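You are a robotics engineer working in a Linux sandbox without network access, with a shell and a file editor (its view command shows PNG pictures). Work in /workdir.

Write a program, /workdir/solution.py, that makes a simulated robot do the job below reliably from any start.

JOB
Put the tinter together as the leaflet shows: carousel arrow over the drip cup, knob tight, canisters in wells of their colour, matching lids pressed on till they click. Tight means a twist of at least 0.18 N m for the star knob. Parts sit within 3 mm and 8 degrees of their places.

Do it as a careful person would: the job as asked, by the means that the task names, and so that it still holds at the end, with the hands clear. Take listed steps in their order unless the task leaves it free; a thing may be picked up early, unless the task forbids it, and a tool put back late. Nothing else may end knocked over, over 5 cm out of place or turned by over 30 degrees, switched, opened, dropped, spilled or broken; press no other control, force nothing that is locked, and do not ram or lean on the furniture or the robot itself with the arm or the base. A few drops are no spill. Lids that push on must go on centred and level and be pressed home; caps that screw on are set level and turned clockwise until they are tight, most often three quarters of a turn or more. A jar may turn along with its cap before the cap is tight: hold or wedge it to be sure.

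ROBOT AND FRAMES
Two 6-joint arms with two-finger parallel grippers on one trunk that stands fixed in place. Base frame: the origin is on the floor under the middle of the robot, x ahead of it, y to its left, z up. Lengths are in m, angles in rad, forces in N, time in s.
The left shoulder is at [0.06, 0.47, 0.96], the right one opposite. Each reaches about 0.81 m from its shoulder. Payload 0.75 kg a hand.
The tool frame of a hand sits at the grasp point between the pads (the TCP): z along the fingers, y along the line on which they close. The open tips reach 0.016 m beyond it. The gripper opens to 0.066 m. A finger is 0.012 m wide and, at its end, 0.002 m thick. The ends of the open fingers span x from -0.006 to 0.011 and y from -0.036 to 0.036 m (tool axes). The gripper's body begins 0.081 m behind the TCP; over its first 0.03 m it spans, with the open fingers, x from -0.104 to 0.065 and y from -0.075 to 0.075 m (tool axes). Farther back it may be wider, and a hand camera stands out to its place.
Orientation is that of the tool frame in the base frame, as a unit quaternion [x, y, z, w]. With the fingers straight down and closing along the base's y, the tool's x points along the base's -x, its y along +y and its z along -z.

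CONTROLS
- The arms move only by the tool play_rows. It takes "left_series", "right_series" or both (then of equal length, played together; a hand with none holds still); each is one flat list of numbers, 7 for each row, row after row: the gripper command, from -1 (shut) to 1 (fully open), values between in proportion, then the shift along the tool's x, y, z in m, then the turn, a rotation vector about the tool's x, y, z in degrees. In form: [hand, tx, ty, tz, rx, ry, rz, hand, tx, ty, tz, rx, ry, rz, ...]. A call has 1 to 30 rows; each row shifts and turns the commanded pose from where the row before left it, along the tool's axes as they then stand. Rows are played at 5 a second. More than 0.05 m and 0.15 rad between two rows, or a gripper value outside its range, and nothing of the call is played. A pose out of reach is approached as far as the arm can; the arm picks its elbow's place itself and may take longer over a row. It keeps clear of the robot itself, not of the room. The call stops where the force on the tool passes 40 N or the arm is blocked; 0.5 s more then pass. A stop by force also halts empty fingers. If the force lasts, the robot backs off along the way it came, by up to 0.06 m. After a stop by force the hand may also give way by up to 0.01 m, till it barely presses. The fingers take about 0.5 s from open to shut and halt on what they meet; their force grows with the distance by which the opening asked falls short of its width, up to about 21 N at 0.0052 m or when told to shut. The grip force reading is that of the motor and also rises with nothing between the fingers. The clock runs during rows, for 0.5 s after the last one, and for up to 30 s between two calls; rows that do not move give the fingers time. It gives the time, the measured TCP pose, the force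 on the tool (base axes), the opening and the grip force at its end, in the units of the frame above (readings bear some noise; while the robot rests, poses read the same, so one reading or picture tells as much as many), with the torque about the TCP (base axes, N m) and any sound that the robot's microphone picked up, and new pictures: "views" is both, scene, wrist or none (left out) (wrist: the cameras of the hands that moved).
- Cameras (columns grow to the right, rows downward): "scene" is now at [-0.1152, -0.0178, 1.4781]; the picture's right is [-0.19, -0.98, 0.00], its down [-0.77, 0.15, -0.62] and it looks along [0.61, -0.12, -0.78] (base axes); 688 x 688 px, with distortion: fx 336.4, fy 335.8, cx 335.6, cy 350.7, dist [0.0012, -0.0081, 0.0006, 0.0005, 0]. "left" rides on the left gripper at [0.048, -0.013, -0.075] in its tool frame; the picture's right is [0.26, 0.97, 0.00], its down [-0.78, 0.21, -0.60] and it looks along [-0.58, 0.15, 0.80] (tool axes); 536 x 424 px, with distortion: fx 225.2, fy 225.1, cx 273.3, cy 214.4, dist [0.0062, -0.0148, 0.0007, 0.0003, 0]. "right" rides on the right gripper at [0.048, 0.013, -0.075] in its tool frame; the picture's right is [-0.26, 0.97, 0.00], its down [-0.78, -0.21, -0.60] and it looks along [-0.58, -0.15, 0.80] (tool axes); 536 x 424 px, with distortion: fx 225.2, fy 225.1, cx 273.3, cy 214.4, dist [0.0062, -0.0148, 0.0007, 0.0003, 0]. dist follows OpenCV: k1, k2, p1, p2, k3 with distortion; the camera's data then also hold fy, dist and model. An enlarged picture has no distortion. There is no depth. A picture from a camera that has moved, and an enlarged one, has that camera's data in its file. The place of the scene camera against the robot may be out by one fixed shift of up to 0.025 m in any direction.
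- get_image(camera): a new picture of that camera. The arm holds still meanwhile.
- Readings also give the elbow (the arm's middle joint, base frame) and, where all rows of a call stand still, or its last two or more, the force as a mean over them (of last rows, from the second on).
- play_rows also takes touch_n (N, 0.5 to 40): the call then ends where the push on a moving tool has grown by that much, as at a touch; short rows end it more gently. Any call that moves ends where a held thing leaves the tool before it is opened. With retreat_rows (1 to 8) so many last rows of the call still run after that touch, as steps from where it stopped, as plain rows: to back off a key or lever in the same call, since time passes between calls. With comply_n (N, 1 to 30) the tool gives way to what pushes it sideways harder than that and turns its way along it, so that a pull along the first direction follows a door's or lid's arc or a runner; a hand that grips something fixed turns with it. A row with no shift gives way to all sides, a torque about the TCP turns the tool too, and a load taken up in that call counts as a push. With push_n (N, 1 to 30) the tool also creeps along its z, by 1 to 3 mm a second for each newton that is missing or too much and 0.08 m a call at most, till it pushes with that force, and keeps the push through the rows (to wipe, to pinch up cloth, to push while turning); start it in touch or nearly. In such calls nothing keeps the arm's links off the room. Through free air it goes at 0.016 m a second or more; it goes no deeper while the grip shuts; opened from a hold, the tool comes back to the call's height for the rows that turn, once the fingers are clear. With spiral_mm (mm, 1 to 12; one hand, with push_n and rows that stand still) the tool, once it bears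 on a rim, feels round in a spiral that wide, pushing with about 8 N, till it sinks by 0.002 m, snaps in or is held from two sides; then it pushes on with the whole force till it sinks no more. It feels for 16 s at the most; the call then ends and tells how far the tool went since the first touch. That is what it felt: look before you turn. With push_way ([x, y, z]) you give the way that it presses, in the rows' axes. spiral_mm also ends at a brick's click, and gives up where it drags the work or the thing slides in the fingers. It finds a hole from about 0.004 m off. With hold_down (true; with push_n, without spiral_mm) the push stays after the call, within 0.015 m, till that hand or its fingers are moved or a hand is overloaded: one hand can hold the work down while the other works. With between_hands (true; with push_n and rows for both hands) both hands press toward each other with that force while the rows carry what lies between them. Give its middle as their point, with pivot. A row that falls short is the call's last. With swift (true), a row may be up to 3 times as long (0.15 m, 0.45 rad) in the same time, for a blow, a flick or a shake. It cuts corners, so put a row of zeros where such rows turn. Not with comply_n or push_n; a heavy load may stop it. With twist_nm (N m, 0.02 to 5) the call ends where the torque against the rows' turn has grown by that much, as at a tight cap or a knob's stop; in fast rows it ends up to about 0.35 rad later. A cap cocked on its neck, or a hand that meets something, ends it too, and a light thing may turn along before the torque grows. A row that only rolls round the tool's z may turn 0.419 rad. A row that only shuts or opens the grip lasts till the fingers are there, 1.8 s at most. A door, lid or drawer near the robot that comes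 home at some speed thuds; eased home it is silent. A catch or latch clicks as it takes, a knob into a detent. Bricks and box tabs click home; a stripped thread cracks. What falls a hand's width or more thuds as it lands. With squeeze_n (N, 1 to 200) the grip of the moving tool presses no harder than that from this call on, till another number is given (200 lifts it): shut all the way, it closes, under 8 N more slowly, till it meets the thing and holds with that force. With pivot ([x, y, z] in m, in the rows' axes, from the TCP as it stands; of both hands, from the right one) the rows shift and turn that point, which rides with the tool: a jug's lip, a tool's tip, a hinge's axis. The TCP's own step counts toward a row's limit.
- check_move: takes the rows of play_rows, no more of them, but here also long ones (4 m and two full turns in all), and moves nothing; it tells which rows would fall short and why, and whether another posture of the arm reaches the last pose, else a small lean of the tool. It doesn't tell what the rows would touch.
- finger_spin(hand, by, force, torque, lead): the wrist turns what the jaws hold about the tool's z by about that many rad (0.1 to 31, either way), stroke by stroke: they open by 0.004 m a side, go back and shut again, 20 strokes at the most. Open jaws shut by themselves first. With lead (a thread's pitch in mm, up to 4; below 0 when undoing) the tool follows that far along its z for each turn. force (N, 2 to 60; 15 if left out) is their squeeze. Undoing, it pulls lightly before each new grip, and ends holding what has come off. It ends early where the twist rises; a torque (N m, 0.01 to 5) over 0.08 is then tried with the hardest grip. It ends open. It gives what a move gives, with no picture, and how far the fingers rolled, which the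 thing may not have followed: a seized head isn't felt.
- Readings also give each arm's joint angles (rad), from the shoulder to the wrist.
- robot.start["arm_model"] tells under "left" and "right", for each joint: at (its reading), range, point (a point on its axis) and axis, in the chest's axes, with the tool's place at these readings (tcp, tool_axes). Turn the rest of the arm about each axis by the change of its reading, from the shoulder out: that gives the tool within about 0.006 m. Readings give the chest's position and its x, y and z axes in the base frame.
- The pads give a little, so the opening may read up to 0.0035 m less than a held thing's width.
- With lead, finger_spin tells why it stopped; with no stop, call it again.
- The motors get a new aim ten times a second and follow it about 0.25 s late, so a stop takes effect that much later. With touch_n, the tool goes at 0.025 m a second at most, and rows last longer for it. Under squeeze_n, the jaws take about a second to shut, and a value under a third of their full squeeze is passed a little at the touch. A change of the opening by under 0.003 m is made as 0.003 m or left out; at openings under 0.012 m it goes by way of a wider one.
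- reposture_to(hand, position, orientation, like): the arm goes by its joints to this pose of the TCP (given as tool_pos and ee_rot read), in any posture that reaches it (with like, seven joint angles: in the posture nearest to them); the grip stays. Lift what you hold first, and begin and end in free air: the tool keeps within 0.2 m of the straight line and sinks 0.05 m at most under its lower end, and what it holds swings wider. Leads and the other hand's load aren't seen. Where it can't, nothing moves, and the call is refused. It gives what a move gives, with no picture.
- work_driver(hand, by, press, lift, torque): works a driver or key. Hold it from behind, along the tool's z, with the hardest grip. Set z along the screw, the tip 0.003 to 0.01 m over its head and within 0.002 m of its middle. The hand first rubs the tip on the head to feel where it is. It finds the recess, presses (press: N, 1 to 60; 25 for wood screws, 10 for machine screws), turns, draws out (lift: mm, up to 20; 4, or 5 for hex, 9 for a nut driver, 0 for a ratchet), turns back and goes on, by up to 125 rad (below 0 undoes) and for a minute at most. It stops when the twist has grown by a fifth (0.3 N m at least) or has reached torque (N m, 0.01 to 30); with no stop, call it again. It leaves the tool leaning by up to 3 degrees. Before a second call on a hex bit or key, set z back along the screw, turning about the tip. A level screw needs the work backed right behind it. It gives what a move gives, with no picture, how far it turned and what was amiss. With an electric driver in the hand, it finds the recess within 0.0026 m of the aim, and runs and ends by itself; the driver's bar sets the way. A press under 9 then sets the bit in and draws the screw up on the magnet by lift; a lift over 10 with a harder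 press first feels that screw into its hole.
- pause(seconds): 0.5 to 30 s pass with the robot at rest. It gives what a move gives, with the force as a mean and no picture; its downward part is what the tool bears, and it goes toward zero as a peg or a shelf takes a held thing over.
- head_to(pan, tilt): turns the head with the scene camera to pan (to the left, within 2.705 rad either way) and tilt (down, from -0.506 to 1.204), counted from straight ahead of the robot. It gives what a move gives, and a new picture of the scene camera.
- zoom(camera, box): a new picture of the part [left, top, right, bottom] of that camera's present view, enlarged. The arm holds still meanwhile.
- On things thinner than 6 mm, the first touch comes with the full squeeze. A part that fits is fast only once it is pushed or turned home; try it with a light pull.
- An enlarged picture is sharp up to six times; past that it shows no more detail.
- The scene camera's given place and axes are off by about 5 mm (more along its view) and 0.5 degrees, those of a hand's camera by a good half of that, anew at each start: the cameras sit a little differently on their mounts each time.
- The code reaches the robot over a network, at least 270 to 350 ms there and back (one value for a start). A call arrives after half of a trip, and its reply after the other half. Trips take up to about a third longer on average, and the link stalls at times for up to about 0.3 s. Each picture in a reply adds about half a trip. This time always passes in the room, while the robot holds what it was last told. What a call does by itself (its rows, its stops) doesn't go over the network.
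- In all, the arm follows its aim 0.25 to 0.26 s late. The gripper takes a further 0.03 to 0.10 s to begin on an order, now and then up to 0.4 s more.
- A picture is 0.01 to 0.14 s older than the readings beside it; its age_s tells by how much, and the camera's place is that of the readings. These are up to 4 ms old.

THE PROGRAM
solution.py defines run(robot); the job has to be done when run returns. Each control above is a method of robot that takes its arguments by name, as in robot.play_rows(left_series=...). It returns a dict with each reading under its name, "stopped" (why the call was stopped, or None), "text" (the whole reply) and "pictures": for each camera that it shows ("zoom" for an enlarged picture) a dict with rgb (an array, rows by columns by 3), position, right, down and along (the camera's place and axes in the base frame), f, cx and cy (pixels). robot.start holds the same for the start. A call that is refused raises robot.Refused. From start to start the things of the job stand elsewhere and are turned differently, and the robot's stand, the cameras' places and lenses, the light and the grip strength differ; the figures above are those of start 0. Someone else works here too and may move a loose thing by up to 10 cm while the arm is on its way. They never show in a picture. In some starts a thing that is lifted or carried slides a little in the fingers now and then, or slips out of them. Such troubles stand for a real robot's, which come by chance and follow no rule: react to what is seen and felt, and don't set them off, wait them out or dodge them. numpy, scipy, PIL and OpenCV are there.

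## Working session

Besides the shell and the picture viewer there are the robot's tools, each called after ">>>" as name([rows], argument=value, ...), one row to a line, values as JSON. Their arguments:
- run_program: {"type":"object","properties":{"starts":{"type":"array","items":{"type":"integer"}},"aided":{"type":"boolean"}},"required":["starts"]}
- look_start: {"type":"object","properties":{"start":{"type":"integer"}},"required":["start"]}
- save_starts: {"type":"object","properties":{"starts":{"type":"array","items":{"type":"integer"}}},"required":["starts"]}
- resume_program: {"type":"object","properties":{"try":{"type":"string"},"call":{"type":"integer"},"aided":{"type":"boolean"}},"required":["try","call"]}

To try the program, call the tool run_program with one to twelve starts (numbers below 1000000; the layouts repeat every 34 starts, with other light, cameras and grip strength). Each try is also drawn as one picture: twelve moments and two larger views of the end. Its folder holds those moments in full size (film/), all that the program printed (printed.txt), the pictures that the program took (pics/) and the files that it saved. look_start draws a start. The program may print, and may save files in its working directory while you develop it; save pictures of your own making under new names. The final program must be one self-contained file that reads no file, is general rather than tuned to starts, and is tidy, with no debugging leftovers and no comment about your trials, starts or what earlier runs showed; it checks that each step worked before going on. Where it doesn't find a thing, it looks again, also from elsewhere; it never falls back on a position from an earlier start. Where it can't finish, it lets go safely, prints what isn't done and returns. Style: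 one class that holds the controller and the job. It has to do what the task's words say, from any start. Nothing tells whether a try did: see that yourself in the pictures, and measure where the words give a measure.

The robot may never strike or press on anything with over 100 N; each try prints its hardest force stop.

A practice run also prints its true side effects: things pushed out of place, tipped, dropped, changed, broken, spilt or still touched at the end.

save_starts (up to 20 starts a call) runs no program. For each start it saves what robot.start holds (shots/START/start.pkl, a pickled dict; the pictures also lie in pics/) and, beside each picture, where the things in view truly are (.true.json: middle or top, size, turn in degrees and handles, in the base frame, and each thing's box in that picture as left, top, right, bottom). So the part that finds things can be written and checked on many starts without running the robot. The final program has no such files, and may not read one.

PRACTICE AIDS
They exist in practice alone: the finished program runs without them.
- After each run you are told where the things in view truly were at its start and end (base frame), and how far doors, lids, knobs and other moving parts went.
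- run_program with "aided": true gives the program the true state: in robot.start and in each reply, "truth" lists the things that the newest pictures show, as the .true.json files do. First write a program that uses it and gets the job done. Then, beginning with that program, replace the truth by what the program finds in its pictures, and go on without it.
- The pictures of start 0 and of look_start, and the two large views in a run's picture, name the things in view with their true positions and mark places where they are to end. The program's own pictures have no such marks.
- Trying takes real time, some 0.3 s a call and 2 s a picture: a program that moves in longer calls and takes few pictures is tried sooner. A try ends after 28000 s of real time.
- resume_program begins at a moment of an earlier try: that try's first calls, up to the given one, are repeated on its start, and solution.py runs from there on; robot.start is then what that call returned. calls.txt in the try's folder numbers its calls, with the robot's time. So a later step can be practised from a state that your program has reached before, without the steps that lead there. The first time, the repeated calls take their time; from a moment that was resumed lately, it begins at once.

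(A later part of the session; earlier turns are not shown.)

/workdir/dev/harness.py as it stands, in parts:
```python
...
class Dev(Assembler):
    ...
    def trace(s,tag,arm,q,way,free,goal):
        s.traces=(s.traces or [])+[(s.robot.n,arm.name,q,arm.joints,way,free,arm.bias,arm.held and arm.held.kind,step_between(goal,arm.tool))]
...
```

```bash
cd /workdir && sed -n 1,270p src/h_job.py
```

```text
    # ---- planning

    def grasps(self, *setting):
        """As grasps_at; postures like those that have just led to a mishap cost more."""
        ways = grasps_at(*setting)
        for q in self.shunned:
            ways[:, 0] += 1.5 * np.exp(-np.sum((ways[:, 3:] - q) ** 2, 1) / 0.3)
        return ways

    def places_for(self, part, seat, leans=None):
        """For each arm, the ways to hold the part at the seat."""
        frame = pose_of(seat)
        obstacles = [thing for thing in self.things if thing is not part] + [body(part.name, frame)]
        if leans is None:
            leans = LEANS if stands(part.pose) else ANY_LEAN if lies(frame) else EITHER_LEAN
        return {arm.name: self.grasps(arm, part, frame, seat.depth + HOVER, obstacles, leans) for arm in self.arms}

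    def takes(self, parts):
        """For each arm and part, the ways to take it."""
        return [(arm, part, self.grasps(arm, part, part.pose, lift_for(part), self.things, LEANS if stands(part.pose) else ANY_LEAN))
                for arm in self.arms for part in parts]

    def free_spots(self, part, radius, near=WAYSIDE):
        """Yields places on the table with this much room for the part, the nearest first."""
        base = self.named('base')[0]
        spots = table_spots(0.02, (0.3, 0.7), base.pose[1, 3] + np.array([-0.52, 0.53]))
        others, chosen = [thing for thing in self.things if thing is not part], []
        if part.kind != 'carousel':
            others += finished_top(base)[:1]
        for spot in spots[np.argsort(np.linalg.norm(spots[:, :2] - near, axis=1))]:
            if all(np.linalg.norm(spot - other) > 0.05 for other in chosen):
                if gaps_to(others, np.array([[*spot + z * UP, radius] for z in (0.005, 0.07)]))[:-1].min() >= 0:
                    chosen.append(spot)
                    yield spot

    def waysides(self, part):
        """Seats where the part can stand for a while; a plunger stands only in a barrel."""
        if part.kind == 'plunger':
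            taken = [other.seat.host for other in self.named('plunger') if other.seat]
            return [perch(seat_on(host, 'plunger')) for host in self.things if host.kind == 'canister' and host not in taken]
        return [seat_at(upright(spot)) for spot in islice(self.free_spots(part, footprint(part) + 0.02), 5)]

    @staticmethod
    def moves(takes, puts, seat, extra=0.0):
        """The best move to the seat for each of the takes that has one."""
        pairs = [best_pair(ways, puts[arm.name], part.handling.period) for arm, part, ways in takes]
        return [Record(cost=cost + extra, take=take, put=put, arm=arm, part=part, seat=seat)
                for (cost, take, put), (arm, part, _) in zip(pairs, takes) if cost + extra < np.inf]

    def plan(self, parts, seat):
        """Moves toward the seat for one of these like parts; by way of a wayside if no one grasp serves well."""
        takes = self.takes(parts)
        if not any(len(ways) for _, _, ways in takes):
            return []
        part, period = parts[0], parts[0].handling.period
        puts = self.places_for(part, seat)
        ends = {name: ways[ways[:, 1] >= 0] for name, ways in puts.items()}
        moves = self.moves(takes, ends, seat)
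        if cheapest(moves).cost > 9:
            for wayside in self.waysides(part):
                stops = self.places_for(part, wayside)
                ends = {name: np.vstack([ways, stops[name]]) for name, ways in ends.items()}
                for turn in HEADINGS if period else [0]:
                    turned = {name: ways - turn * np.eye(9)[2] for name, ways in stops.items()}
                    onward = min(best_pair(turned[name], puts[name], period)[0] for name in puts)
                    stop = Record(**{**vars(wayside), 'local': spun(wayside.local, turn)})
                    moves += self.moves(takes, turned, stop, 3 + (onward if stands(part.pose) else min(onward, 8)))
        if cheapest(moves).cost > 25 and not stands(part.pose):
            moves += self.plan_laying(part, takes, ends)
        return moves

    def plan_laying(self, part, takes, ends):
        """Moves that lay a fallen part down elsewhere, turned so that it can be stood up from there in one of these ways."""
        moves, rest = [], FALLEN[part.kind][0]
        rest = spun(rest, roll_of(part.pose) - roll_of(rest))
        for spot, yaw in product(islice(self.free_spots(part, part.shape.reach + 0.03, (0.4, 0)), 2), HEADINGS[::3]):
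            stop = seat_at(upright(spot, yaw) @ rest)
            onward = min(best_pair(ways, ends[name], None)[0] for name, ways in self.places_for(part, stop, STEEP_LEANS).items())
            if onward < 14:
                moves += self.moves(takes, self.places_for(part, stop), stop, 20 + 2 * onward)
        return moves

    def plan_aside(self, part, near=WAYSIDE):
        """Moves that stand a part out of the way, as near to this place as there is room."""
        takes = self.takes([part])
        stops = (seat_at(upright(spot)) for room in (0.045, 0.025) for spot in self.free_spots(part, footprint(part) + room, near))
        return list(islice((move for stop in stops for move in self.moves(takes, self.places_for(part, stop), stop)), 5))

    def plan_room(self, hemmed):
        """Moves that take away the nearest loose neighbour of a part that no hand can get at."""
        def gap(part):
            return np.linalg.norm(part.pose[:2, 3] - carry(hemmed.pose, hemmed.shape.middle)[:2])

        neighbours = [part for part in self.things if is_loose(part) and stands(part.pose) and gap(part) < 0.15
                      and part.kind != 'plunger' and part is not hemmed]
        return next(filter(None, map(self.plan_aside, sorted(neighbours, key=gap))), [])

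    def plan_shove(self, part):
        """The arm, its posture and the ends of a stroke that pushes the part toward open table within easy reach."""
        others, middle = [thing for thing in self.things if thing is not part], self.named('base')[0].pose[1, 3]

        def inland(points):
            return min(TABLE_HALF_WIDTH - np.abs(points[:, 1] - middle).max(), 0.12)

        def remoteness(frame):
            places = carry(frame, [part.shape.middle, HANDLING[part.kind].height * UP])
            reach = np.min([np.linalg.norm((places - arm.link.shoulder)[:, :2], axis=1) for arm in self.arms], 0)
            crowding = [np.maximum(0.05 - gaps_to(others, np.array([[*place, 0.05]]))[:-1], 0) for place in places]
            return np.sum(np.maximum(reach - 0.48, 0) ** 3) / 0.04 + (np.sum(np.square(crowding)) + (0.12 - inland(places)) ** 2) / 0.1

        def room(frame):
            points = rim_points(part, frame)
            return np.r_[np.minimum(gaps_to(others, points), 8 * MM), inland(points)]

        options, now = [], remoteness(part.pose)
        for start, end, frame in sorted(shoves(part), key=lambda stroke: remoteness(stroke[2])):
            if len(options) > 3 or remoteness(frame) > now - 0.01:
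                break
            swept = np.c_[np.linspace(start, end, 8), np.full(8, 8 * MM)]
            if np.all(room(frame) > room(part.pose) - MM) and gaps_to(others, swept)[:-1].min() > 0:
                for arm in self.arms:
                    ways = self.grasps(arm, EMPTY_HAND, pose(start), LIFT, self.things, SHOVING_LEANS)
                    if len(ways):
                        cost, way, _ = best_pair(ways, grasps_at(arm, EMPTY_HAND, pose(end), LIFT, others, SHOVING_LEANS), 2 * np.pi)
                        options += [(cost + 100 * remoteness(frame), arm, way, start, end)] * int(cost < np.inf)
        return min(options, key=lambda option: option[0])[1:] if options else None

    def plan_strokes(self, knob):
        """The arm, the first grasp and the angle of the best stroke for turning the knob."""
        options = []
        for arm in self.arms:
            ways = self.grasps(arm, knob, knob.pose, LIFT, self.things, np.r_[-LEANS[2:], LEANS[2:]])
            for way in ways:
                last, cost = way, way[0]
                for angle in HEADINGS[1:13]:
                    onward = ways[(ways[:, 1] == way[1]) & (np.abs(wrapped(ways[:, 2] - way[2] + angle)) < DEG)
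                                  & (np.abs(ways[:, 3:] - last[3:]).max(1) < 0.45)]
                    if not len(onward):
                        break
                    last, cost = onward[0], max(cost, onward[0, 0])
                    options.append((cost + 8 / angle, arm, way, angle))
        if not options:
            raise RuntimeError('no hand can turn the knob')
        return min(options, key=lambda option: option[0])[1:]

    def in_the_way(self):
        """A loose part that the finished carousel would hit or leave out of reach, if there is one."""
        top = finished_top(self.named('base')[0])
        for part in self.things:
            gap = np.linalg.norm(part.pose[:2, 3] - top[0].pose[:2, 3]) - footprint(top[0]) - footprint(part)
            if is_loose(part) and part.kind not in ('carousel', 'plunger') and gap < 0.06:
                costs = [grasps_at(arm, part, part.pose, LIFT, self.things + top)[:, 0].min(initial=99) for arm in self.arms]
                if gap < 0.012 or min(costs) > 3:
                    return part
        return None

    # ---- taking and putting

    def expect_order(self):
        for thing in self.things:
            if thing.missed:
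                raise RuntimeError(f'the {thing.name} seems to have been moved')

    def confirm(self, part, view, camera):
        """Makes sure that a loose part is as the map has it, seeking it close by if it fits the view badly."""
        others, before = [thing for thing in self.things if thing is not part], part.pose
        if part.kind == 'lid' and not lies(part.pose) and other_side_shows(view, camera, part) > 0.5:
            settle(part, turned_over(part))
            raise RuntimeError(f'the {part.name} lies the other way up')
        if part.seen > 8 and part.support < 0.6 and stands(part.pose):
            trial = refitted(view, camera, others, part)
            self.say('  refit', part.name, part.support, trial.support, step_between(part.pose, trial.pose) * 1e3)  # dev
            if trial.support > max(part.support + 0.1, 0.45):
                part.pose, part.support = trial.pose, trial.support
        if part.seen > 8 and part.support < 0.25:
            self.doubt(part)
            raise RuntimeError(f'the {part.name} is not where it was')
        if part.kind == 'canister':
            part.pose = spun(part.pose, best_turn(view, camera, others, part, trust=10))
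            self.say('  barrel', step_between(before, part.pose)[3:] / DEG)  # dev
        if np.linalg.norm(step_between(before, part.pose)[3:]) > 25 * DEG:
            raise RuntimeError(f'the {part.name} is turned another way')

    def approach(self, arm, part, tool, like, opening):
        """Brings the open hand down to the part, to the pose that tool() gives, looking on the way."""
        self.postures.append(like)
        self.park(self.other(arm))
        self.set_jaws(arm, opening)
        self.travel(arm, nearest(readings_for(arm, shifted(tool(), LIFT * UP)), like))
        for heights in ([0.022], [0.008, 0]):
            view, camera = self.look(arm)
            if is_loose(part) and shows(part):
                self.confirm(part, view, camera)
            self.expect_order()
            self.glide(arm, *(shifted(tool(), height * UP) for height in heights), pace=0.012)

    def way_out(self, part):
        """The shift that draws a part on the table out from under the rim of the fitted carousel."""
        disc = self.fitted('carousel', 'base')
        if disc is None or part.seat:
            return np.zeros(3)
        inmost = min((rim_points(part, part.pose) - disc.pose[:, 3])[:, :2], key=np.linalg.norm)
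        return np.r_[inmost, 0] * max((footprint(disc) + 0.012) / np.linalg.norm(inmost) - 1, 0)

    def take(self, arm, part, way):
        """Grips the part and lifts it."""
        data = part.handling

        def grasp():
            tool = part.pose @ grasp_on(part, *way[1:3])
            tips = carry(tool, [FINGER[k] * MM + [0, side * data.opening / 2, 0] for k in (0, 1) for side in (1, -1)])
            floor = part.pose[2, 3] + 2.5 * MM if part.seat else TABLE_Z
            return shifted(tool, max(floor - tips[:, 2].min(), 0) * UP)

        self.approach(arm, part, grasp, way[3:], data.opening)
        self.set_jaws(arm, 0, squeeze_n=200)
        self.say('  width %.1f' % (arm.width * 1e3), 'miss', step_between(grasp(), arm.tool) * 1e3, int(part.seen), part.support)  # dev
        if arm.width < data.width - 5 * MM:
            self.forget(part)
        if abs(arm.width - data.width) > 5 * MM:
            raise RuntimeError(f'the fingers missed the {part.name}')
        grip = inverse(arm.tool) @ part.pose
        arm.held, arm.grip = part, shifted(grip, [0, -carry(grip, data.height * UP)[1], 0])
        home, lifts = home_of(part), np.outer([0.01, lift_for(part)], UP) + self.way_out(part)
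        arm.home, arm.seat, part.seat, self.sounds = (home, 0, way[3:]), home, None, ''
        self.look(arm)
        self.glide(arm, *(shifted(arm.tool, lift) for lift in lifts), pace=0.012)
        self.look(arm)

    def put(self, arm, seat, turn, like):
        """Brings the held part to the seat, lowers it in stage by stage and lets go."""
        part, arm.seat = arm.held, seat

        def frame():
            return spun(pose_of(seat), turn)

        def over(height, aside=0.0):
            return shifted(frame(), height * UP + aside) @ inverse(arm.grip)

        def offset():
            return part.pose[:3, 3] - frame()[:3, 3]

        self.postures.append(like)
        self.travel(arm, nearest(readings_for(arm, over(seat.depth + HOVER)), like))
        self.look(arm)
        if seat is not arm.home[0]:
            self.expect_order()
        self.glide(arm, over(seat.depth + 8 * MM), pace=8 * MM)
        self.look(arm)
        entered = all(self.enter(arm, mouth, over, offset) for mouth in seat.mouths)
        for push in (3, 6) if entered else ():
            self.glide(arm, over(min(offset()[2], 8 * MM)), over(0), pace=6 * MM, free=False, push=push)
            self.look(arm)
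            self.say('  seen', step_between(frame(), part.pose) * 1e3)  # dev
            if offset()[2] < 2.5 * MM:
                break
        if not entered or offset()[2] > 12 * MM:
            self.glide(arm, over(seat.depth + HOVER), pace=0.012, free=False)
            raise RuntimeError(f'the {part.name} does not go into its place')
        self.let_go(arm, seat, frame())

    def enter(self, arm, mouth, over, offset):
        """Lowers the held part through a mouth; tells if it went in. Where it catches, it is lifted and aimed at the
        likeliest place that is left, allowing for how far off the arm tends to land and for the way a rim has tipped it."""
        spots = np.mgrid[-14:15, -14:15, 0:1].reshape(3, -1).T * 0.25 * MM
        belief, aside, misses = np.exp(-np.linalg.norm(spots, axis=1) / (0.6 * MM)), np.zeros(3), []
        for attempt in range(16):
            if attempt or offset()[2] > mouth + 12 * MM:
                self.glide(arm, over(mouth + 6 * MM, aside), pace=8 * MM, free=False)
```

```bash
cd /workdir && sed -n 271,522p src/h_job.py
```

```text
                self.look(arm)
            self.say('  above', mouth * 1e3, offset() * 1e3, aside * 1e3)  # dev
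            grip = arm.grip
            if self.glide(arm, over(mouth + 2 * MM, aside), over(mouth - 6 * MM, aside), pace=3 * MM, free=False)['stopped']:
                break
            self.look(arm)
            self.say('  PECK', arm.held.name, mouth * 1e3, attempt, offset() * 1e3)  # dev
            if offset()[2] < max(mouth - 3 * MM, mouth / 2) + min(0.3 * attempt, 1.2) * MM:
                return True
            landed, tipped = offset() * [1, 1, 0], arm.tool[:3, :3] @ (arm.grip - grip)[:3, 3]
            misses.append(landed - aside)
            belief *= 1 - 0.85 * np.exp(-np.sum((spots - landed) ** 2, 1) / (0.7 * MM) ** 2)
            belief *= 1 + 0.7 * np.tanh((spots - landed) @ tipped / (0.7 * MM) ** 2)
            aside = spots[belief.argmax()] - np.sum(misses, 0) / (len(misses) + 0.5)
        return False

    def let_go(self, arm, seat, frame):
        """Opens the hand, lifts it clear and checks that the part has stayed."""
        part = arm.held
        self.glide(arm, arm.tool, free=False)
        arm.held, part.seat = None, seat.host and perch(seat)
        settle(part, frame)
        self.set_jaws(arm, part.handling.opening)
        self.rise(arm)
        self.look(arm, part)
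        miss = step_between(frame, part.pose)
        self.say('  left', miss * 1e3, int(part.seen), part.support)  # dev
        if seat.host and shows(part):
            if part.seen > 8 and (part.support < 0.25 or miss[2] > 3.5 * MM or np.hypot(*miss[3:5]) > 2 * DEG):
                raise RuntimeError(f'the {part.name} does not sit in its place')
            frame = nudged(frame, miss * [1, 1, 0, 0, 0, 1])
        part.pose, part.seat = frame, seat.host and seat

    def shove(self, part, arm, way, start, end):
        """Pushes the part along the table with the shut fingertips and maps the table anew."""
        lay = part.pose

        def tool(place):
            slip = (carry(part.pose @ inverse(lay), start) - start) * [1, 1, 0]
            return pose(place + slip) @ grasp_on(EMPTY_HAND, *way[1:3])

        self.say('shove', part.name, arm.name, way[:3] / [1, DEG, DEG], start * 1e3, end * 1e3)  # dev
        self.approach(arm, part, lambda: tool(start), way[3:], 0)
        self.glide(arm, tool(end), pace=8 * MM, free=False)
        self.forget(part)
        self.glide(arm, tool(0.8 * end + 0.2 * start), pace=0.012)
        self.rise(arm)
        self.survey()

    def rehearse(self, move):
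        """Looks at the seat with the empty hand, from where it will later hold a part that hides the seat."""
        arm, seat = move.arm, move.seat

        def over(height):
            return shifted(pose_of(seat) @ grasp_on(move.part, *move.put[1:3]), height * UP)

        self.postures.append(move.put[3:])
        self.park(self.other(arm))
        self.set_jaws(arm, 66 * MM)
        self.travel(arm, nearest(readings_for(arm, over(seat.depth + HOVER)), move.put[3:]))
        for height in (seat.depth, seat.mouths[1]):
            self.look(arm)
            self.glide(arm, over(height))
        self.look(arm)

    def make(self, move):
        self.say(move.part.name, move.arm.name, 'lean/heading', move.take[1:3] / DEG, move.put[2] / DEG, 'cost', move.take[0], move.put[0], move.seat.local[:3, 2:].T * [[1], [1e3]] if move.seat.wayside else 'final')  # dev
        if move.part.handling.blinding and move.seat.host:
            self.rehearse(move)
            sighting = move.arm.error, move.seat.host.pose
            self.take(move.arm, move.part, move.take)
            move.arm.error, move.seat.host.pose = sighting
            self.follow(move.arm)
        else:
            self.take(move.arm, move.part, move.take)
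        self.put(move.arm, move.seat, move.put[2] - move.take[2], move.put[3:])

    # ---- fastening

    def tighten(self, knob):
        """Turns the knob clockwise, stroke by stroke, till the pads slip on it at well over the twist that is asked."""
        arm, way, angle = self.plan_strokes(knob)
        self.say('strokes', arm.name, way[1:3] / DEG, angle / DEG, way[0], way[3:])  # dev
        axes, spacer, twists = knob.pose[:3, :3], self.named('spacer')[0], self.twists

        def grasp(turn=0.0):
            return pose(knob.pose[:3, 3], axes) @ grasp_on(knob, way[1], way[2] - turn)

        def gap():
            return knob.pose[2, 3] - spacer.pose[2, 3] - 2 * spacer.shape.half[2]

        self.approach(arm, knob, grasp, way[3:], knob.handling.opening)
        turns = np.linspace(0, angle, int(angle / 0.12) + 2)
        for _ in range(int(20 * np.pi / angle)):
            self.set_jaws(arm, 0, squeeze_n=25)
            if abs(arm.width - knob.handling.width) > 5 * MM:
                raise RuntimeError('the fingers missed the knob')
            reply = self.glide(arm, *map(grasp, turns[1:]), free=False, push=1)
            twists.append(reply[arm.name + '_wrist_torque'][2])
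            self.say('stroke', len(twists), arm.width * 1e3, reply[arm.name + '_grasp_force'], step_between(grasp(angle), arm.tool) * 1e3, 'T', np.array(reply[arm.name + '_wrist_torque']) * 100, self.heard(reply))  # dev
            knob.pose = shifted(knob.pose, -min(angle / (2 * np.pi) * KNOB_PITCH, gap()) * UP)
            self.set_jaws(arm, 40 * MM)
            self.glide(arm, *map(grasp, turns[-2::-1]))
            if len(twists) > 4 and min(twists[-2:]) > np.median(twists) + 0.2:
                break
        else:
            raise RuntimeError('the knob does not get tight')
        self.rise(arm)
        self.say('  gap', gap() * 1e3)  # dev
        knob.pose, knob.fast = shifted(knob.pose, -gap() * UP), True

    def press_home(self, lid):
        """Presses the lid with a fingertip on each side of the stirrer, harder each time, till it is heard to snap."""
        ways = [(way[0] + np.abs(way[3:] - arm.joints).sum(), arm, way) for arm, _, ways in self.takes([lid]) for way in ways]
        if not ways:
            raise RuntimeError(f'no hand can press the {lid.name}')
        _, arm, way = min(ways, key=lambda option: option[0])
        axes = lid.pose[:3, :3] @ leaning(way[2], way[1])

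        def tips(height):
            return pose(lid.pose[:3, 3] + (2 * lid.shape.half[2] + height) * UP - axes @ FINGERTIP, axes)

        self.approach(arm, lid, lambda: tips(5 * MM), way[3:], 20 * MM)
        for force in (25, 34, 44, 56, 70, 85):
            self.press(arm, tips(0), force)
            lid.fast = 'snap' in self.sounds or 'click' in self.sounds
            if lid.fast:
                break
        self.glide(arm, tips(10 * MM), tips(LIFT), pace=0.012)
        if not lid.fast:
            lid.seat = perch(lid.seat)
            raise RuntimeError(f'the {lid.name} does not click')
        lid.pose = shifted(lid.pose, -LID_SNAP * UP)

    # ---- the job

    def fitted(self, name, host):
        """The part of this name that sits on the host, if there is one."""
        return next((part for part in self.named(name) if not is_loose(part) and part.seat.host.name == host), None)

    def done(self, name, host):
        part = self.fitted(name, host)
        if name == 'knob' and part and self.cfg.get('loose'):  # dev
            return True  # dev
        return part is not None and (part.fast or part.kind not in ('knob', 'lid'))

    def advance(self, name, host):
        """Makes one move toward having a part of this name fitted to the host."""
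        if part := self.fitted(name, host):
            return (self.tighten if name == 'knob' else self.press_home)(part)
        parts = [part for part in self.named(name) if is_loose(part)]
        if not parts or not self.named(host):
            raise RuntimeError(f'the {host if parts else name} is not to be seen')
        seat = seat_on(self.named(host)[0], name)
        parts = [part for part in parts if part.seat and part.seat.host is seat.host] or parts
        moves = self.plan([part for part in parts if stands(part.pose)], seat)
        usual = HANDLING[parts[0].kind]
        for part, height in product(parts, [usual.height, *SPARE_GRIPS.get(parts[0].kind, [])]):
            if not moves and not stands(part.pose):
                part.handling = Record(**{**vars(usual), 'height': height})
                moves = self.plan([part], seat)
        if name == 'carousel' and moves and not cheapest(moves).seat.wayside and (part := self.in_the_way()):
            moves = self.plan_aside(part, part.pose[:2, 3]) or moves
        for part in parts if not moves else ():
            if stands(part.pose) and (moves := self.plan_room(part)):
                break
            if stroke := self.plan_shove(part):
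                return self.shove(part, *stroke)
        moves = moves or self.plan_room(parts[0])
        if not moves:
            if name in self.last_seen:
                self.doubt(min(parts, key=lambda part: part.score))
            raise RuntimeError(f'no hand can bring the {name} to its place')
        return self.make(cheapest(moves))

    def withdraw(self, arm):
        """After a mishap: puts back what the hand holds, or failing that sets it down where it is, and lifts the hand clear."""
        if arm.held:
            try:
                self.put(arm, *arm.home)
            except RuntimeError as mishap:
                print(f'While putting it back: {mishap}.')
                self.say('MISHAP', 'in withdrawing', mishap)  # dev
        if arm.held:
            with suppress(RuntimeError):
                for _ in range(8):
                    self.glide(arm, shifted(arm.tool, -max(self.room_at(arm, arm.joints), 0) * UP), free=False)
        if arm.held:
            self.lose(arm)
        if not arm.parked:
            self.set_jaws(arm, arm.width + 16 * MM)
            self.swing(arm, self.raised(arm, arm.joints, LIFT))

    def work_through(self, step):
        """Fits the parts of one step of the leaflet. After a mishap it maps the table anew and goes on with the next."""
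        self.doubted, self.shunned, trouble, mishaps, searches = [], [], False, 0, 0
        for _ in range(14 + 6 * len(step)):
            if mishaps > 8 + 2 * len(step):
                break
            try:
                if trouble:
                    for arm in self.arms:
                        self.withdraw(arm)
                    self.survey()
                trouble, left = False, self.undone([step])
                self.checkpoint(0)  # dev
                if not left:
                    return
                name, host = left[mishaps % len(left)]
                for needed in (host, name):
                    if len(self.named(needed)) < STOCK[needed] and searches < 3:
                        self.scout(needed)
                        searches += len(self.named(needed)) < STOCK[needed]
                self.advance(name, host)
            except RuntimeError as mishap:
                print(f'Trouble: {mishap}.')
                self.say('MISHAP', mishap)  # dev
                self.shunned += self.postures[-1:]
                trouble, mishaps = True, mishaps + 1
        raise RuntimeError(f'the {step[0][0].split()[-1]} step could not be finished')

    def prepare(self):
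        self.survey()
        self.find_trunk()
        for arm in self.arms:
            self.find_camera(arm)

    def undone(self, steps=STEPS):
        return [(name, host) for step in steps for name, host in step if not self.done(name, host)]

    def assemble(self):
        """Works through the leaflet, checks the result with the hands clear and makes good what has come undone."""
        try:
            self.prepare()
            for _ in range(3):
                for step in STEPS:
                    self.work_through(step)
                self.survey()
                if not self.undone():
                    print('The tinter is assembled.')
                    return
        except (RuntimeError, self.robot.Refused) as trouble:
            print(f'Giving up: {trouble}.')
        for arm in self.arms:
            with suppress(RuntimeError, self.robot.Refused):
                self.withdraw(arm)
                self.park(arm)
        print('Not done:', ', '.join(f'{name} on the {host}' for name, host in self.undone()))


def run(robot):
    Assembler(robot).assemble()
```

```bash
cd /workdir && cat dev/harness.py && cat dev/t_brief.py && cat tools/build.py tools/ed.py
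```

```text
exec(open('/workdir/tools/lib.py').read())
import io, traceback, copyreg
class _P(pickle.Pickler):
    def persistent_id(self,o):
        for n,s in SHAPES.items():
            if o is s: return n
        return None
class _U(pickle.Unpickler):
    def persistent_load(self,p): return SHAPES[p]
def dump(o,path):
    with open(path,'wb') as f: _P(f).dump(o)
def undump(path):
    with open(path,'rb') as f: return _U(f).load()
class Proxy:
    def __init__(s,r): s.r=r; s.start=r.start; s.Refused=r.Refused; s.n=0; s.last=r.start; s.log=[]
    def __getattr__(s,k):
        f=getattr(s.r,k)
        def g(**a):
            s.n+=1
            try: r=f(**a)
            except s.Refused as e:
                with open('trace.txt','a') as o: print('   REFUSED',k,{x:np.round(y,3).tolist() if isinstance(y,list) else y for x,y in a.items()},file=o)
                raise
            if 'time_s' in r: s.last=r
            s.log.append((s.n,k,a,{x:y for x,y in r.items() if x!='pictures'})); return r
        return g
def fmt(x):
    if isinstance(x,np.ndarray): return '['+' '.join('%.1f'%v if abs(v)>=1 or True else '%.2f'%v for v in x.ravel())+']'
    if isinstance(x,(float,np.floating)): return '%.2f'%x
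    return str(x)
class Enough(Exception): pass
class Dev(Assembler):
    nlook=0; traces=None; pictures=True
    def say(s,*a):
        with open('trace.txt','a') as f: print('%d t%.0f'%(s.robot.n,s.robot.last['time_s']),*map(fmt,a),file=f)
        if a[0] in ('STOP',): print('%d t%.0f'%(s.robot.n,s.robot.last['time_s']),*[fmt(x)[:90] for x in a],flush=True)
    def take(s,arm,part,way):
        stood=stands(part.pose); s.pending=None; Assembler.take(s,arm,part,way)
        slips=s.cfg.get('slips',{}).get(part.kind)
        if slips and stood: s.pending=slips.pop(0)
        if not stood or len(s.undone())>s.cfg.get('dropfrom',20): return
        drops=s.cfg.get('drop',{}); k=part.name if part.name in drops else part.kind
        if drops.get(k):
            tilt=drops[k].pop(0)
            if tilt is not None:
                if tilt: s.glide(arm,nudged(arm.tool,np.r_[0,0,0,tilt*DEG*arm.tool[:3,1]]))
                s.say('DROPPING',part.name); wide=min((arm.width+.008)/.033-1,1)
                s.robot.play_rows(**{arm.name+'_series':[wide,0,0,0,0,0,0]*3})
                s.moved(arm,s.robot.play_rows(**{arm.name+'_series':[-1,0,0,0,0,0,0]}))
                s.look(arm)
    pending=None
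    def swing(s,arm,q):
        if not arm.held or s.pending is None: return Assembler.swing(s,arm,q)
        if s.pending>1: s.pending-=1; return Assembler.swing(s,arm,q)
        share,s.pending=s.pending,None; q1=arm.joints+share*(q-arm.joints)
        if share>.3: Assembler.swing(s,arm,arm.joints+(share-.15)*(q-arm.joints))
        path=np.linspace(arm.joints,q1,int(np.abs(q1-arm.joints).max()/.05)+2)[1:]
        rows=[r for p in path for r in s.rows_to(arm,s.aim_for(arm,p,q1-arm.joints))]; arm.jaws=wide=min((arm.width+.008)/.033-1,1)
        rows[-1][0]=wide; s.say('DROPPING',arm.held.name,arm.held.pose[:3,3]*1e3)
        s.note(s.robot.play_rows(**{arm.name+'_series':[float(v) for r in rows+[[wide,0,0,0,0,0,0]]*3 for v in r]})); s.reset_aim(arm)
        raise RuntimeError(f'the {s.lose(arm).name} was dropped')
    def enter(s,arm,mouth,over,offset):
        drops=s.cfg.get('seatdrop',{}).get(arm.held.kind)
        if drops and mouth==arm.seat.mouths[-1] and not arm.seat.wayside:
            d=drops.pop(0)
            if d is not None:
                s.glide(arm,over(d[0]*MM,np.array([d[1],0,0])*MM),pace=8*MM,free=False)
                s.say('DROPPING at seat',arm.held.name,d); wide=min((arm.width+.008)/.033-1,1)
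                s.robot.play_rows(**{arm.name+'_series':[wide,0,0,0,0,0,0]*3}); arm.jaws=wide
                s.note(s.robot.pause(seconds=.5))
                raise RuntimeError(f'the {s.lose(arm).name} was dropped')
        return Assembler.enter(s,arm,mouth,over,offset)
    def look(s,arm,unsure=None):
        with open('looks.pkl','ab') as f: _P(f).dump((s.robot.n+1,arm.name,unsure,s.things,s.arms))
        return Assembler.look(s,arm,unsure)
    def heard(s,reply): return reply.get('heard') or ''
    def truth(s,n): return [(t['centre'],t['yaw']) for t in s.robot.last.get('truth',[]) if n in t['name']]
    def trace(s,tag,arm,q,way,free,goal):
        s.traces=(s.traces or [])+[(s.robot.n,arm.name,q,arm.joints,way,free,arm.bias,arm.held and arm.held.kind,step_between(goal,arm.tool))]
    def shown(s,tag,view,cam):
        save([overlay(view,cam,s.things,1)],'%s_%d.jpg'%(tag,s.robot.n),1)
    def looked(s,arm,views,before,cam,slid):
        low=[(t.name,int(t.seen),round(float(t.support),2)) for t in s.things if t.seen>=20 and t.support<.45 and t.kind!='leaflet' and t is not arm.held]
        h=arm.held
        s.say('    look',step_between(before,cam)*1e3,*(('held',int(h.seen),h.support,slid*1e3) if h else ()),low or '')
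        if s.pictures: save([overlay(v,cam,s.things,2 if k==0 else 1) for k,v in enumerate(views)],'look_%d.jpg'%s.robot.n,len(views))
    def checkpoint(s,step):
        if step==0:
            step=20-len(s.undone())
            if step>=s.cfg['until']<20: raise Enough()
        st={k:v for k,v in vars(s).items() if k not in('robot','traces','prepare')}
        dump((step,st,{k:v for k,v in s.robot.start.items()}),'state_%d.pkl'%s.robot.n); s.say('== checkpoint',step)
def begin(robot):
    P=Proxy(robot); cfg=json.load(open('/workdir/dev/cfg.json'))
    cfg.update(cfg.get('starts',{}).get(os.getcwd().split('start')[-1],{}))
    if robot.start['time_s']>0:
        step,st,start=undump('/workdir/runs/%s/state_%d.pkl'%(cfg['try'],cfg['call']))
        job=Dev.__new__(Dev); vars(job).update({'postures':[],'shunned':[],**st}); job.robot=P; P.n=cfg['call']; P.start=start
    else:
        job=Dev(P); step=None
    job.cfg=cfg
    for t in job.things: settle(t,t.pose)
    return job,step,cfg
def finish(job):
    job.checkpoint(99)
    pickle.dump((job.robot.log,job.traces),open('log.pkl','wb'))
def run_steps(robot):
    job,step,cfg=begin(robot)
    if step is not None: job.prepare=lambda: None
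    try: job.assemble()
    except Enough: pass
    except Exception: traceback.print_exc(file=__import__('sys').stdout)
    finish(job)

def run_drops(robot):
    job,step,cfg=begin(robot)
    try:
        job.prepare()
        for part in [t for k in cfg['kinds'] for t in job.things if t.kind==k]:
            if part not in job.things or not stands(part.pose): continue
            job.cfg['drop']={part.kind:[0]}
            try:
                ways=[(w,a) for a,_,ws in job.takes([part]) for w in ws]
                if not ways: continue
                w,a=min(ways,key=lambda o:o[0][0]); job.take(a,part,w)
            except RuntimeError as e: job.say('MISHAP',e)
            try:
                for a in job.arms: job.withdraw(a)
                job.survey(); job.checkpoint(1)
                job.say('TRUTH',[(t['name'],t['centre'],t['yaw']) for t in job.robot.last.get('truth',[]) if part.kind in t['name']])
            except RuntimeError as e: job.say('MISHAP',e)
    except Exception: traceback.print_exc(file=__import__('sys').stdout)
    finish(job)

def fling(job,part,x,y,yaws,tilt,height):
    """Takes the part and lets it fall from this tilt at this place."""
    takes=[(a,part,grasps_at(a,part,part.pose,LIFT,job.things,EITHER_LEAN)) for a in job.arms]; moves=[]
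    for yaw in yaws:
        for roll in (HEADINGS[::9] if part.handling.period else [0]):
            f=upright([x,y,TABLE_Z+height],yaw*DEG)@pose(turn=about_y(tilt*DEG)@about_z(roll))@pose(-part.shape.middle)
            moves+=job.moves(takes,job.places_for(part,seat_at(f),ANY_LEAN),seat_at(f))
    m=cheapest(moves); job.say('FLING',part.name,m.cost); arm=m.arm
    job.take(arm,part,m.take); job.travel(arm,m.put[3:]); wide=min((arm.width+.012)/.033-1,1)
    job.robot.play_rows(**{arm.name+'_series':[wide,0,0,0,0,0,0]*4}); arm.jaws=wide
    job.forget(part); arm.held=None; job.moved(arm,job.robot.pause(seconds=1))
    job.withdraw(arm); job.survey(); job.checkpoint(1)
def run_tests(robot):
    job,step,cfg=begin(robot)
    try:
        if step is None: job.prepare()
        for name,host,*where in cfg['tests']:
            try:
                if where:
                    part=min([t for t in job.named(name) if is_loose(t)],key=lambda t:np.linalg.norm(t.pose[:2,3]-where[:2]))
                    fling(job,part,*where)
                if host=='shove':
                    part=[t for t in job.named(name) if not stands(t.pose)][0]; s=job.plan_shove(part)
                    job.say('BEFORE',carry(part.pose,part.shape.middle)*1e3,part.pose[:3,2]*10,s and [np.r_[carry(f,part.shape.middle)*1e3,f[:3,2]*10].round() for a,e,f in shoves(part) if np.allclose(a,s[2]) and np.allclose(e,s[3])])
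                    if s: job.shove(part,*s)
                elif host: job.work_through([(name,host)])
            except (RuntimeError,IndexError,AttributeError) as e:
                job.say('MISHAP test',e)
                for a in job.arms: job.withdraw(a)
                job.survey()
    except Exception: traceback.print_exc(file=__import__('sys').stdout)
    finish(job)
"""Anomalies in the traces of a run. usage: run-prefix"""
import sys,glob,re,numpy as np
for d in sorted(glob.glob('/workdir/runs/%s*'%sys.argv[1])):
    T=open(d+'/trace.txt').read().replace('np.float64','').splitlines(); print('==',d[-14:])
    tw=[float(re.search(r'T \[(.*?)\]',l).group(1).split()[2]) for l in T if ' stroke ' in l]
    pr=[(l.split()[3],'snap' in l or 'click' in l) for l in T if ' pressed ' in l]
    print('  strokes',len(tw),'median %.0f'%np.median(tw or [0]),tw[-3:],'gap',[l.split()[-1] for l in T if '  gap' in l],'snaps at',[f for f,s in pr if s])
    for l in T:
        w=l.split()
        if any(k in l for k in('MISHAP','refit','seek','STOP','shove','DROP')): print('  ',l[:190])
        elif 'barrel' in l and np.abs(np.array(l.split('[')[1].strip(']').split(),float)).max()>2: print('  ',l)
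        elif 'PECK' in l and int(re.search(r' (\d+) \[',l).group(1))>=2: print('  ',l)
        elif 'lean/heading' in l and max(map(float,re.search(r'cost (\S+) (\S+)',l).groups()))>6: print('  ',l)
import glob,re
src=''.join(open(f).read() for f in sorted(glob.glob('/workdir/src/[a-y]_*.py')))
out=''.join(l for l in src.splitlines(True) if not l.rstrip().endswith('# dev'))
open('/workdir/final.py','w').write(out)
compile(out,'final.py','exec'); print(len(out.splitlines()),'lines, longest',max(map(len,out.splitlines())))
def sub(p,a,b,n=1):
    p=p if '/' in p else '/workdir/src/'+[f for f in __import__('os').listdir('/workdir/src') if f.startswith(p)][0]
    s=open(p).read(); assert s.count(a)>=1,(p,a); assert n is None or s.count(a)==n,(p,a,s.count(a)); open(p,'w').write(s.replace(a,b))
```

```bash
cd /workdir && ls runs | tail -30; cat > /tmp/stat_can.py <<'E'
import re,glob
rows=[]
for f in sorted(glob.glob('/workdir/runs/04[0-4]_start*/trace.txt')):
    cur=None
    for l in open(f):
        if 'lean/heading' in l:
            cur=None
            if 'canister' in l and 'final' in l:
                cur=[f.split('/')[3],l.strip()[:110],0,'']; rows.append(cur)
        elif cur and 'PECK' in l: cur[2]+=1
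        elif cur and ' left ' in l: cur[3]=l.strip()[-70:]
for r in rows: print(r[0][4:],r[1][8:75],r[2],r[3][-52:])
E
python /tmp/stat_can.py | head -70; grep -h mount runs/04[3-4]_start*/trace.txt
```

```text
036_start229
036_start230
037_start210
038_start231
038_start232
038_start233
038_start234
039_start0
039_start6
040_start0
040_start6
041_start1
041_start2
042_start1
042_start10
042_start11
043_start238
043_start239
043_start240
043_start248
043_start249
043_start253
044_start254
044_start255
044_start256
044_start257
044_start258
044_start259
044_start260
044_start261
start0 green canister left lean/heading [30.0 240.0] 240.00 cost 0.96 0.98 1 87 t150   left [0.5 0.2 0.4 0.3 -4.3 5.8] 109 0.90
start2  green canister right lean/heading [30.0 320.0] 320.00 cost 1.47 1. 1 357 t618   left [0.6 0.3 0.3 0.1 0.3 1.3] 107 0.87
start2  red canister right lean/heading [30.0 210.0] 210.00 cost 1.14 1.13 1 85 t658   left [-0.7 0.5 0.3 -1.7 -2.6 4.9] 105 0.81
start2  blue canister right lean/heading [30.0 140.0] 140.00 cost 1.01 1.4 0 the tool; the commanded pose is now the measured one
start2  yellow canister right lean/heading [30.0 140.0] 140.00 cost 1.16 1 1 32 t727   left [0.6 -0.5 0.4 2.3 -1.9 -0.9] 109 0.93
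start2  blue canister right lean/heading [20.0 20.0] 20.00 cost 1.59 2.03  0 the tool; the commanded pose is now the measured one
start2  blue canister right lean/heading [30.0 140.0] 140.00 cost 1.17 1.6 1 8 t969   left [1.1 -1.7 5.5 33.8 26.9 -0.0] 107 0.64
start2  blue canister right lean/heading [30.0 40.0] 40.00 cost 1.87 1.86  0 
start10  green canister left lean/heading [40.0 240.0] 240.00 cost 1.38 1.7 0 
start10  red canister right lean/heading [30.0 240.0] 240.00 cost 1.05 1.69 0 
start10  blue canister right lean/heading [40.0 130.0] 130.00 cost 1.30 1.7 1 331 t507   left [0.8 0.3 0.9 -0.6 3.9 -5.5] 100 0.90
start10  yellow canister right lean/heading [30.0 130.0] 130.00 cost 1.19 1 0 the tool; the commanded pose is now the measured one
start10  green canister left lean/heading [40.0 240.0] 240.00 cost 1.32 1.8 0 
start10  red canister right lean/heading [40.0 240.0] 240.00 cost 1.66 1.64 1 426 t668   left [0.6 -0.3 0.7 -1.6 3.6 1.3] 103 0.85
start10  green canister left lean/heading [30.0 290.0] 290.00 cost 1.83 3.4 1 3 30.0 330.0] [390.9 15.7 740.0] [406.6 -72.9 740.0]
start10 5 yellow canister right lean/heading [20.0 150.0] 150.00 cost 1.60  1 4 t1219   left [-0.1 -0.5 0.7 0.7 -2.2 3.8] 103 0.91
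start11  green canister right lean/heading [30.0 10.0] 10.00 cost 1.09 1.37 7 
start11  blue canister right lean/heading [30.0 140.0] 140.00 cost 0.98 1.5 0 364 t545   left [0.3 -0.9 0.4 2.7 0.5 0.7] 109 0.83
start11  yellow canister right lean/heading [30.0 190.0] 190.00 cost 1.26 1 0 
start11  red canister right lean/heading [30.0 210.0] 210.00 cost 1.06 1.15 1 414 t621   left [0.4 -0.5 0.9 0.9 -0.4 7.2] 103 0.86
start11  blue canister right lean/heading [30.0 130.0] 130.00 cost 1.09 1.4 0 the tool; the commanded pose is now the measured one
start11  blue canister right lean/heading [10.0 60.0] 60.00 cost 2.31 3.01  1 485 t775   left [0.7 -0.5 1.0 6.0 3.1 5.2] 102 0.84
start238  green canister right lean/heading [40.0 40.0] 40.00 cost 1.60 1.91 1 415 t760   left [0.4 0.5 0.4 -0.8 1.3 2.8] 101 0.86
start238  red canister right lean/heading [30.0 210.0] 210.00 cost 1.05 1.19 1 443 t804   left [0.7 -0.0 0.4 0.9 1.6 0.3] 102 0.88
start238  blue canister right lean/heading [30.0 130.0] 130.00 cost 0.97 1.4 1 471 t847   left [1.0 -0.4 0.5 2.5 1.0 1.9] 109 0.88
start238  yellow canister right lean/heading [20.0 210.0] 210.00 cost 1.32 1 1 499 t890   left [0.4 0.8 0.3 0.0 -0.4 2.5] 99 0.91
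start239  green canister right lean/heading [30.0 320.0] 320.00 cost 1.18 1. 1 376 t692   left [0.9 1.0 0.5 -3.5 2.0 -2.5] 99 0.85
start239  red canister right lean/heading [30.0 210.0] 210.00 cost 1.05 1.14 1 404 t735   left [0.1 0.8 0.5 -3.3 0.2 0.9] 101 0.85
start239  blue canister right lean/heading [30.0 140.0] 140.00 cost 0.90 1.4 0 
start239  yellow canister right lean/heading [30.0 210.0] 210.00 cost 1.02 1 1 443 t795   left [-0.0 -0.6 0.3 1.4 -2.6 1.5] 94 0.90
start239  blue canister right lean/heading [30.0 130.0] 130.00 cost 1.16 1.6 1 473 t842   left [-0.6 0.2 0.7 0.8 -3.8 1.3] 106 0.87
start240  green canister right lean/heading [30.0 320.0] 320.00 cost 1.42 1. 1 9 t733   left [-0.1 -0.8 0.5 1.0 -2.7 -2.8] 110 0.82
start240  red canister right lean/heading [30.0 210.0] 210.00 cost 1.14 1.14 1 417 t779   left [0.6 -0.4 0.8 -0.2 0.5 1.7] 113 0.86
start240  blue canister right lean/heading [30.0 140.0] 140.00 cost 0.99 1.4 1 45 t822   left [0.5 -0.5 0.4 2.5 -0.9 -5.9] 115 0.88
start240  yellow canister right lean/heading [30.0 220.0] 220.00 cost 1.35 1 1 73 t867   left [-0.6 -0.4 0.6 1.6 -3.9 3.4] 111 0.90
start248  green canister right lean/heading [40.0 10.0] 10.00 cost 1.57 2.18 1 368 t685   left [0.2 0.7 0.6 -3.4 0.2 -5.8] 99 0.85
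start248  red canister right lean/heading [40.0 230.0] 230.00 cost 1.22 1.65 1 397 t732   left [-0.4 0.1 0.5 0.9 -2.5 2.9] 104 0.83
start248  blue canister right lean/heading [40.0 130.0] 130.00 cost 1.13 1.7 1 425 t775   left [0.8 0.0 0.8 -2.1 1.6 -2.8] 105 0.87
start248  yellow canister right lean/heading [20.0 200.0] 200.00 cost 1.48 1 1 453 t819   left [0.7 -0.1 0.6 1.6 0.6 -0.1] 100 0.85
start249  green canister right lean/heading [40.0 40.0] 40.00 cost 1.86 1.96 1 4 t679   left [-0.3 -0.2 0.6 2.0 -2.3 -4.1] 106 0.88
start249  red canister right lean/heading [30.0 210.0] 210.00 cost 1.10 1.18 1 92 t723   left [-0.6 0.4 0.8 -1.8 -2.7 2.6] 106 0.90
start249  blue canister right lean/heading [30.0 130.0] 130.00 cost 0.94 1.4 1 20 t765   left [0.0 -0.5 0.8 2.3 -2.1 -1.7] 106 0.89
start249  yellow canister right lean/heading [30.0 190.0] 190.00 cost 1.26 1 1 48 t808   left [-0.9 -0.9 0.8 5.2 -6.2 3.9] 106 0.96
start253  green canister right lean/heading [30.0 340.0] 340.00 cost 2.23 1. 2 397 t692   left [0.9 0.2 0.4 0.2 1.1 -2.8] 105 0.82
start253  red canister right lean/heading [30.0 200.0] 200.00 cost 1.04 1.20 2 430 t740   left [0.7 0.5 0.6 -2.0 1.4 2.3] 102 0.87
start253  blue canister right lean/heading [30.0 140.0] 140.00 cost 1.03 1.4 1 458 t780   left [1.0 -0.1 0.4 1.4 2.9 -1.3] 102 0.86
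start253  yellow canister right lean/heading [30.0 130.0] 130.00 cost 1.37 1 1 486 t823   left [0.4 0.6 0.6 -1.8 -0.4 4.2] 103 0.90
start254  green canister right lean/heading [30.0 320.0] 320.00 cost 1.41 1. 1 91 t704   left [0.2 -0.8 0.9 1.7 -0.2 -7.1] 115 0.84
start254  red canister right lean/heading [30.0 210.0] 210.00 cost 1.07 1.17 1 419 t747   left [-0.1 0.8 1.1 -3.5 0.0 6.6] 111 0.88
start254  blue canister right lean/heading [30.0 130.0] 130.00 cost 1.03 1.4 1  t787   left [-0.2 -0.3 1.1 -0.3 -4.3 -6.5] 113 0.87
start254  yellow canister right lean/heading [30.0 200.0] 200.00 cost 1.27 1 1 474 t830   left [0.3 0.6 1.3 -2.5 -2.6 3.9] 115 0.91
start255  green canister left lean/heading [40.0 310.0] 310.00 cost 2.52 1.9 1 330 t607   left [-0.3 0.4 0.7 3.9 0.1 -0.4] 106 0.89
start255  red canister right lean/heading [30.0 250.0] 250.00 cost 1.19 1.64 1 59 t654   left [-0.3 -0.8 0.9 1.1 -4.1 0.2] 112 0.91
start255  blue canister right lean/heading [40.0 130.0] 130.00 cost 1.07 1.7 1 8 t697   left [0.5 -1.0 0.8 -0.9 -0.6 -6.3] 110 0.86
start255  yellow canister right lean/heading [20.0 210.0] 210.00 cost 1.36 1 1 16 t739   left [-0.6 -0.2 0.4 1.4 -5.7 7.1] 106 0.83
start256  green canister right lean/heading [50.0 10.0] 10.00 cost 2.28 2.21 1  t602   left [-0.1 0.0 0.8 -6.7 -2.7 -12.8] 106 0.85
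start256  red canister right lean/heading [30.0 250.0] 250.00 cost 1.15 1.96 1 8 t645   left [-0.1 -0.6 0.6 1.7 -4.0 -2.3] 111 0.82
start256  blue canister right lean/heading [40.0 120.0] 120.00 cost 1.11 1.7 1 7 t687   left [0.0 -0.6 1.5 -3.4 -2.9 -1.1] 109 0.83
start256  yellow canister right lean/heading [20.0 210.0] 210.00 cost 1.39 1 0 
start256  yellow canister right lean/heading [30.0 140.0] 140.00 cost 1.14 1 1 6 t749   left [-0.3 -0.9 1.3 2.9 -2.1 -1.1] 111 0.87
start257  green canister right lean/heading [50.0 20.0] 20.00 cost 3.62 2.30 1  t679   left [-0.5 -0.1 0.5 -0.3 -2.8 -7.6] 103 0.90
start257  red canister right lean/heading [30.0 250.0] 250.00 cost 1.00 1.60 1 93 t724   left [-0.7 0.9 0.6 -4.4 -5.4 5.4] 107 0.88
start257  blue canister right lean/heading [40.0 130.0] 130.00 cost 1.19 2.0 1 2 t769   left [0.4 -0.6 1.1 -1.3 -1.6 -4.5] 106 0.88
start257  yellow canister right lean/heading [30.0 130.0] 130.00 cost 1.27 1 4 65 t837   left [0.2 -0.2 0.9 -0.3 -2.3 1.3] 114 0.92
start258  green canister right lean/heading [50.0 10.0] 10.00 cost 2.21 2.24 1 46 t624   left [-0.0 -0.6 0.1 2.5 -1.6 -5.5] 96 0.91
start258  red canister right lean/heading [40.0 240.0] 240.00 cost 1.30 1.71 1 75 t667   left [-0.3 -0.8 0.3 1.3 -0.4 1.9] 108 0.88
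start258  blue canister right lean/heading [40.0 120.0] 120.00 cost 1.19 1.8 1 403 t709   left [0.6 -0.8 0.5 1.6 1.4 -0.8] 110 0.87
start258  yellow canister right lean/heading [20.0 220.0] 220.00 cost 1.38 1 1 31 t752   left [-0.5 -0.6 0.5 4.6 -3.9 0.8] 101 0.80
start259  green canister left lean/heading [40.0 240.0] 240.00 cost 1.15 1.9 1 318 t623   left [0.1 0.2 1.0 3.1 -4.4 -4.1] 107 0.86
start259  red canister right lean/heading [30.0 250.0] 250.00 cost 1.16 1.68 1 46 t670   left [-0.6 -0.5 0.8 0.9 -1.5 1.0] 109 0.90
7 t6 mount left [2.7 -0.4 2.3 -0.5 0.4 -0.9] 0.67
9 t6 mount right [2.3 -0.3 -2.1 2.2 0.1 -1.2] 0.47
7 t6 mount left [0.6 0.4 -0.1 -1.5 0.2 1.1] 0.69
9 t6 mount right [1.3 3.1 -4.6 2.6 -2.0 -2.5] 0.35
7 t6 mount left [-0.2 -2.7 0.4 -0.9 0.3 0.2] 0.68
9 t6 mount right [-4.0 -0.1 4.0 -1.3 -0.7 0.8] 0.38
8 t8 mount left [4.7 0.6 -4.0 -0.4 0.4 -2.6] 0.57
10 t8 mount right [2.9 1.1 -4.3 0.8 -0.7 -0.4] 0.42
7 t6 mount left [-2.1 1.4 7.2 -0.2 -0.1 -0.8] 0.62
9 t6 mount right [1.5 -1.4 -1.7 2.2 -0.1 -0.9] 0.42
7 t6 mount left [-6.8 0.8 5.6 -0.0 -0.9 -2.2] 0.69
9 t6 mount right [3.5 2.1 -3.7 -0.1 0.8 0.1] 0.40
7 t6 mount left [-1.2 -0.8 -0.6 -1.0 -0.7 -0.6] 0.60
9 t6 mount right [-4.2 -2.3 1.3 1.2 -0.5 -1.8] 0.62
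8 t8 mount left [-0.5 -0.2 0.1 -0.3 -0.9 -2.1] 0.61
10 t8 mount right [-3.8 1.7 4.2 0.6 -2.0 -2.4] 0.41
8 t8 mount left [0.5 -1.2 -1.1 -0.1 -0.7 -2.8] 0.63
10 t8 mount right [0.4 -2.1 1.6 1.6 0.5 0.9] 0.56
8 t8 mount left [1.7 0.8 -1.3 -3.1 -1.3 1.2] 0.48
10 t8 mount right [-0.4 1.2 1.0 2.4 -1.4 -3.6] 0.40
7 t6 mount left [-1.3 -0.4 7.0 1.0 1.2 0.4] 0.62
9 t6 mount right [2.7 -3.5 -0.3 -0.5 0.3 2.3] 0.55
8 t8 mount left [0.8 -1.8 -0.2 -3.1 -1.6 1.9] 0.72
10 t8 mount right [-3.5 -0.9 3.3 1.9 -0.5 -0.8] 0.49
8 t7 mount left [-2.0 2.0 5.3 2.0 1.6 -2.1] 0.57
10 t7 mount right [4.8 0.0 2.8 0.4 1.2 -0.5] 0.17
7 t6 mount left [-4.6 -0.9 3.9 -0.6 -2.6 -1.1] 0.69
9 t6 mount right [-1.2 1.5 -4.8 1.0 -1.6 0.8] 0.52
```

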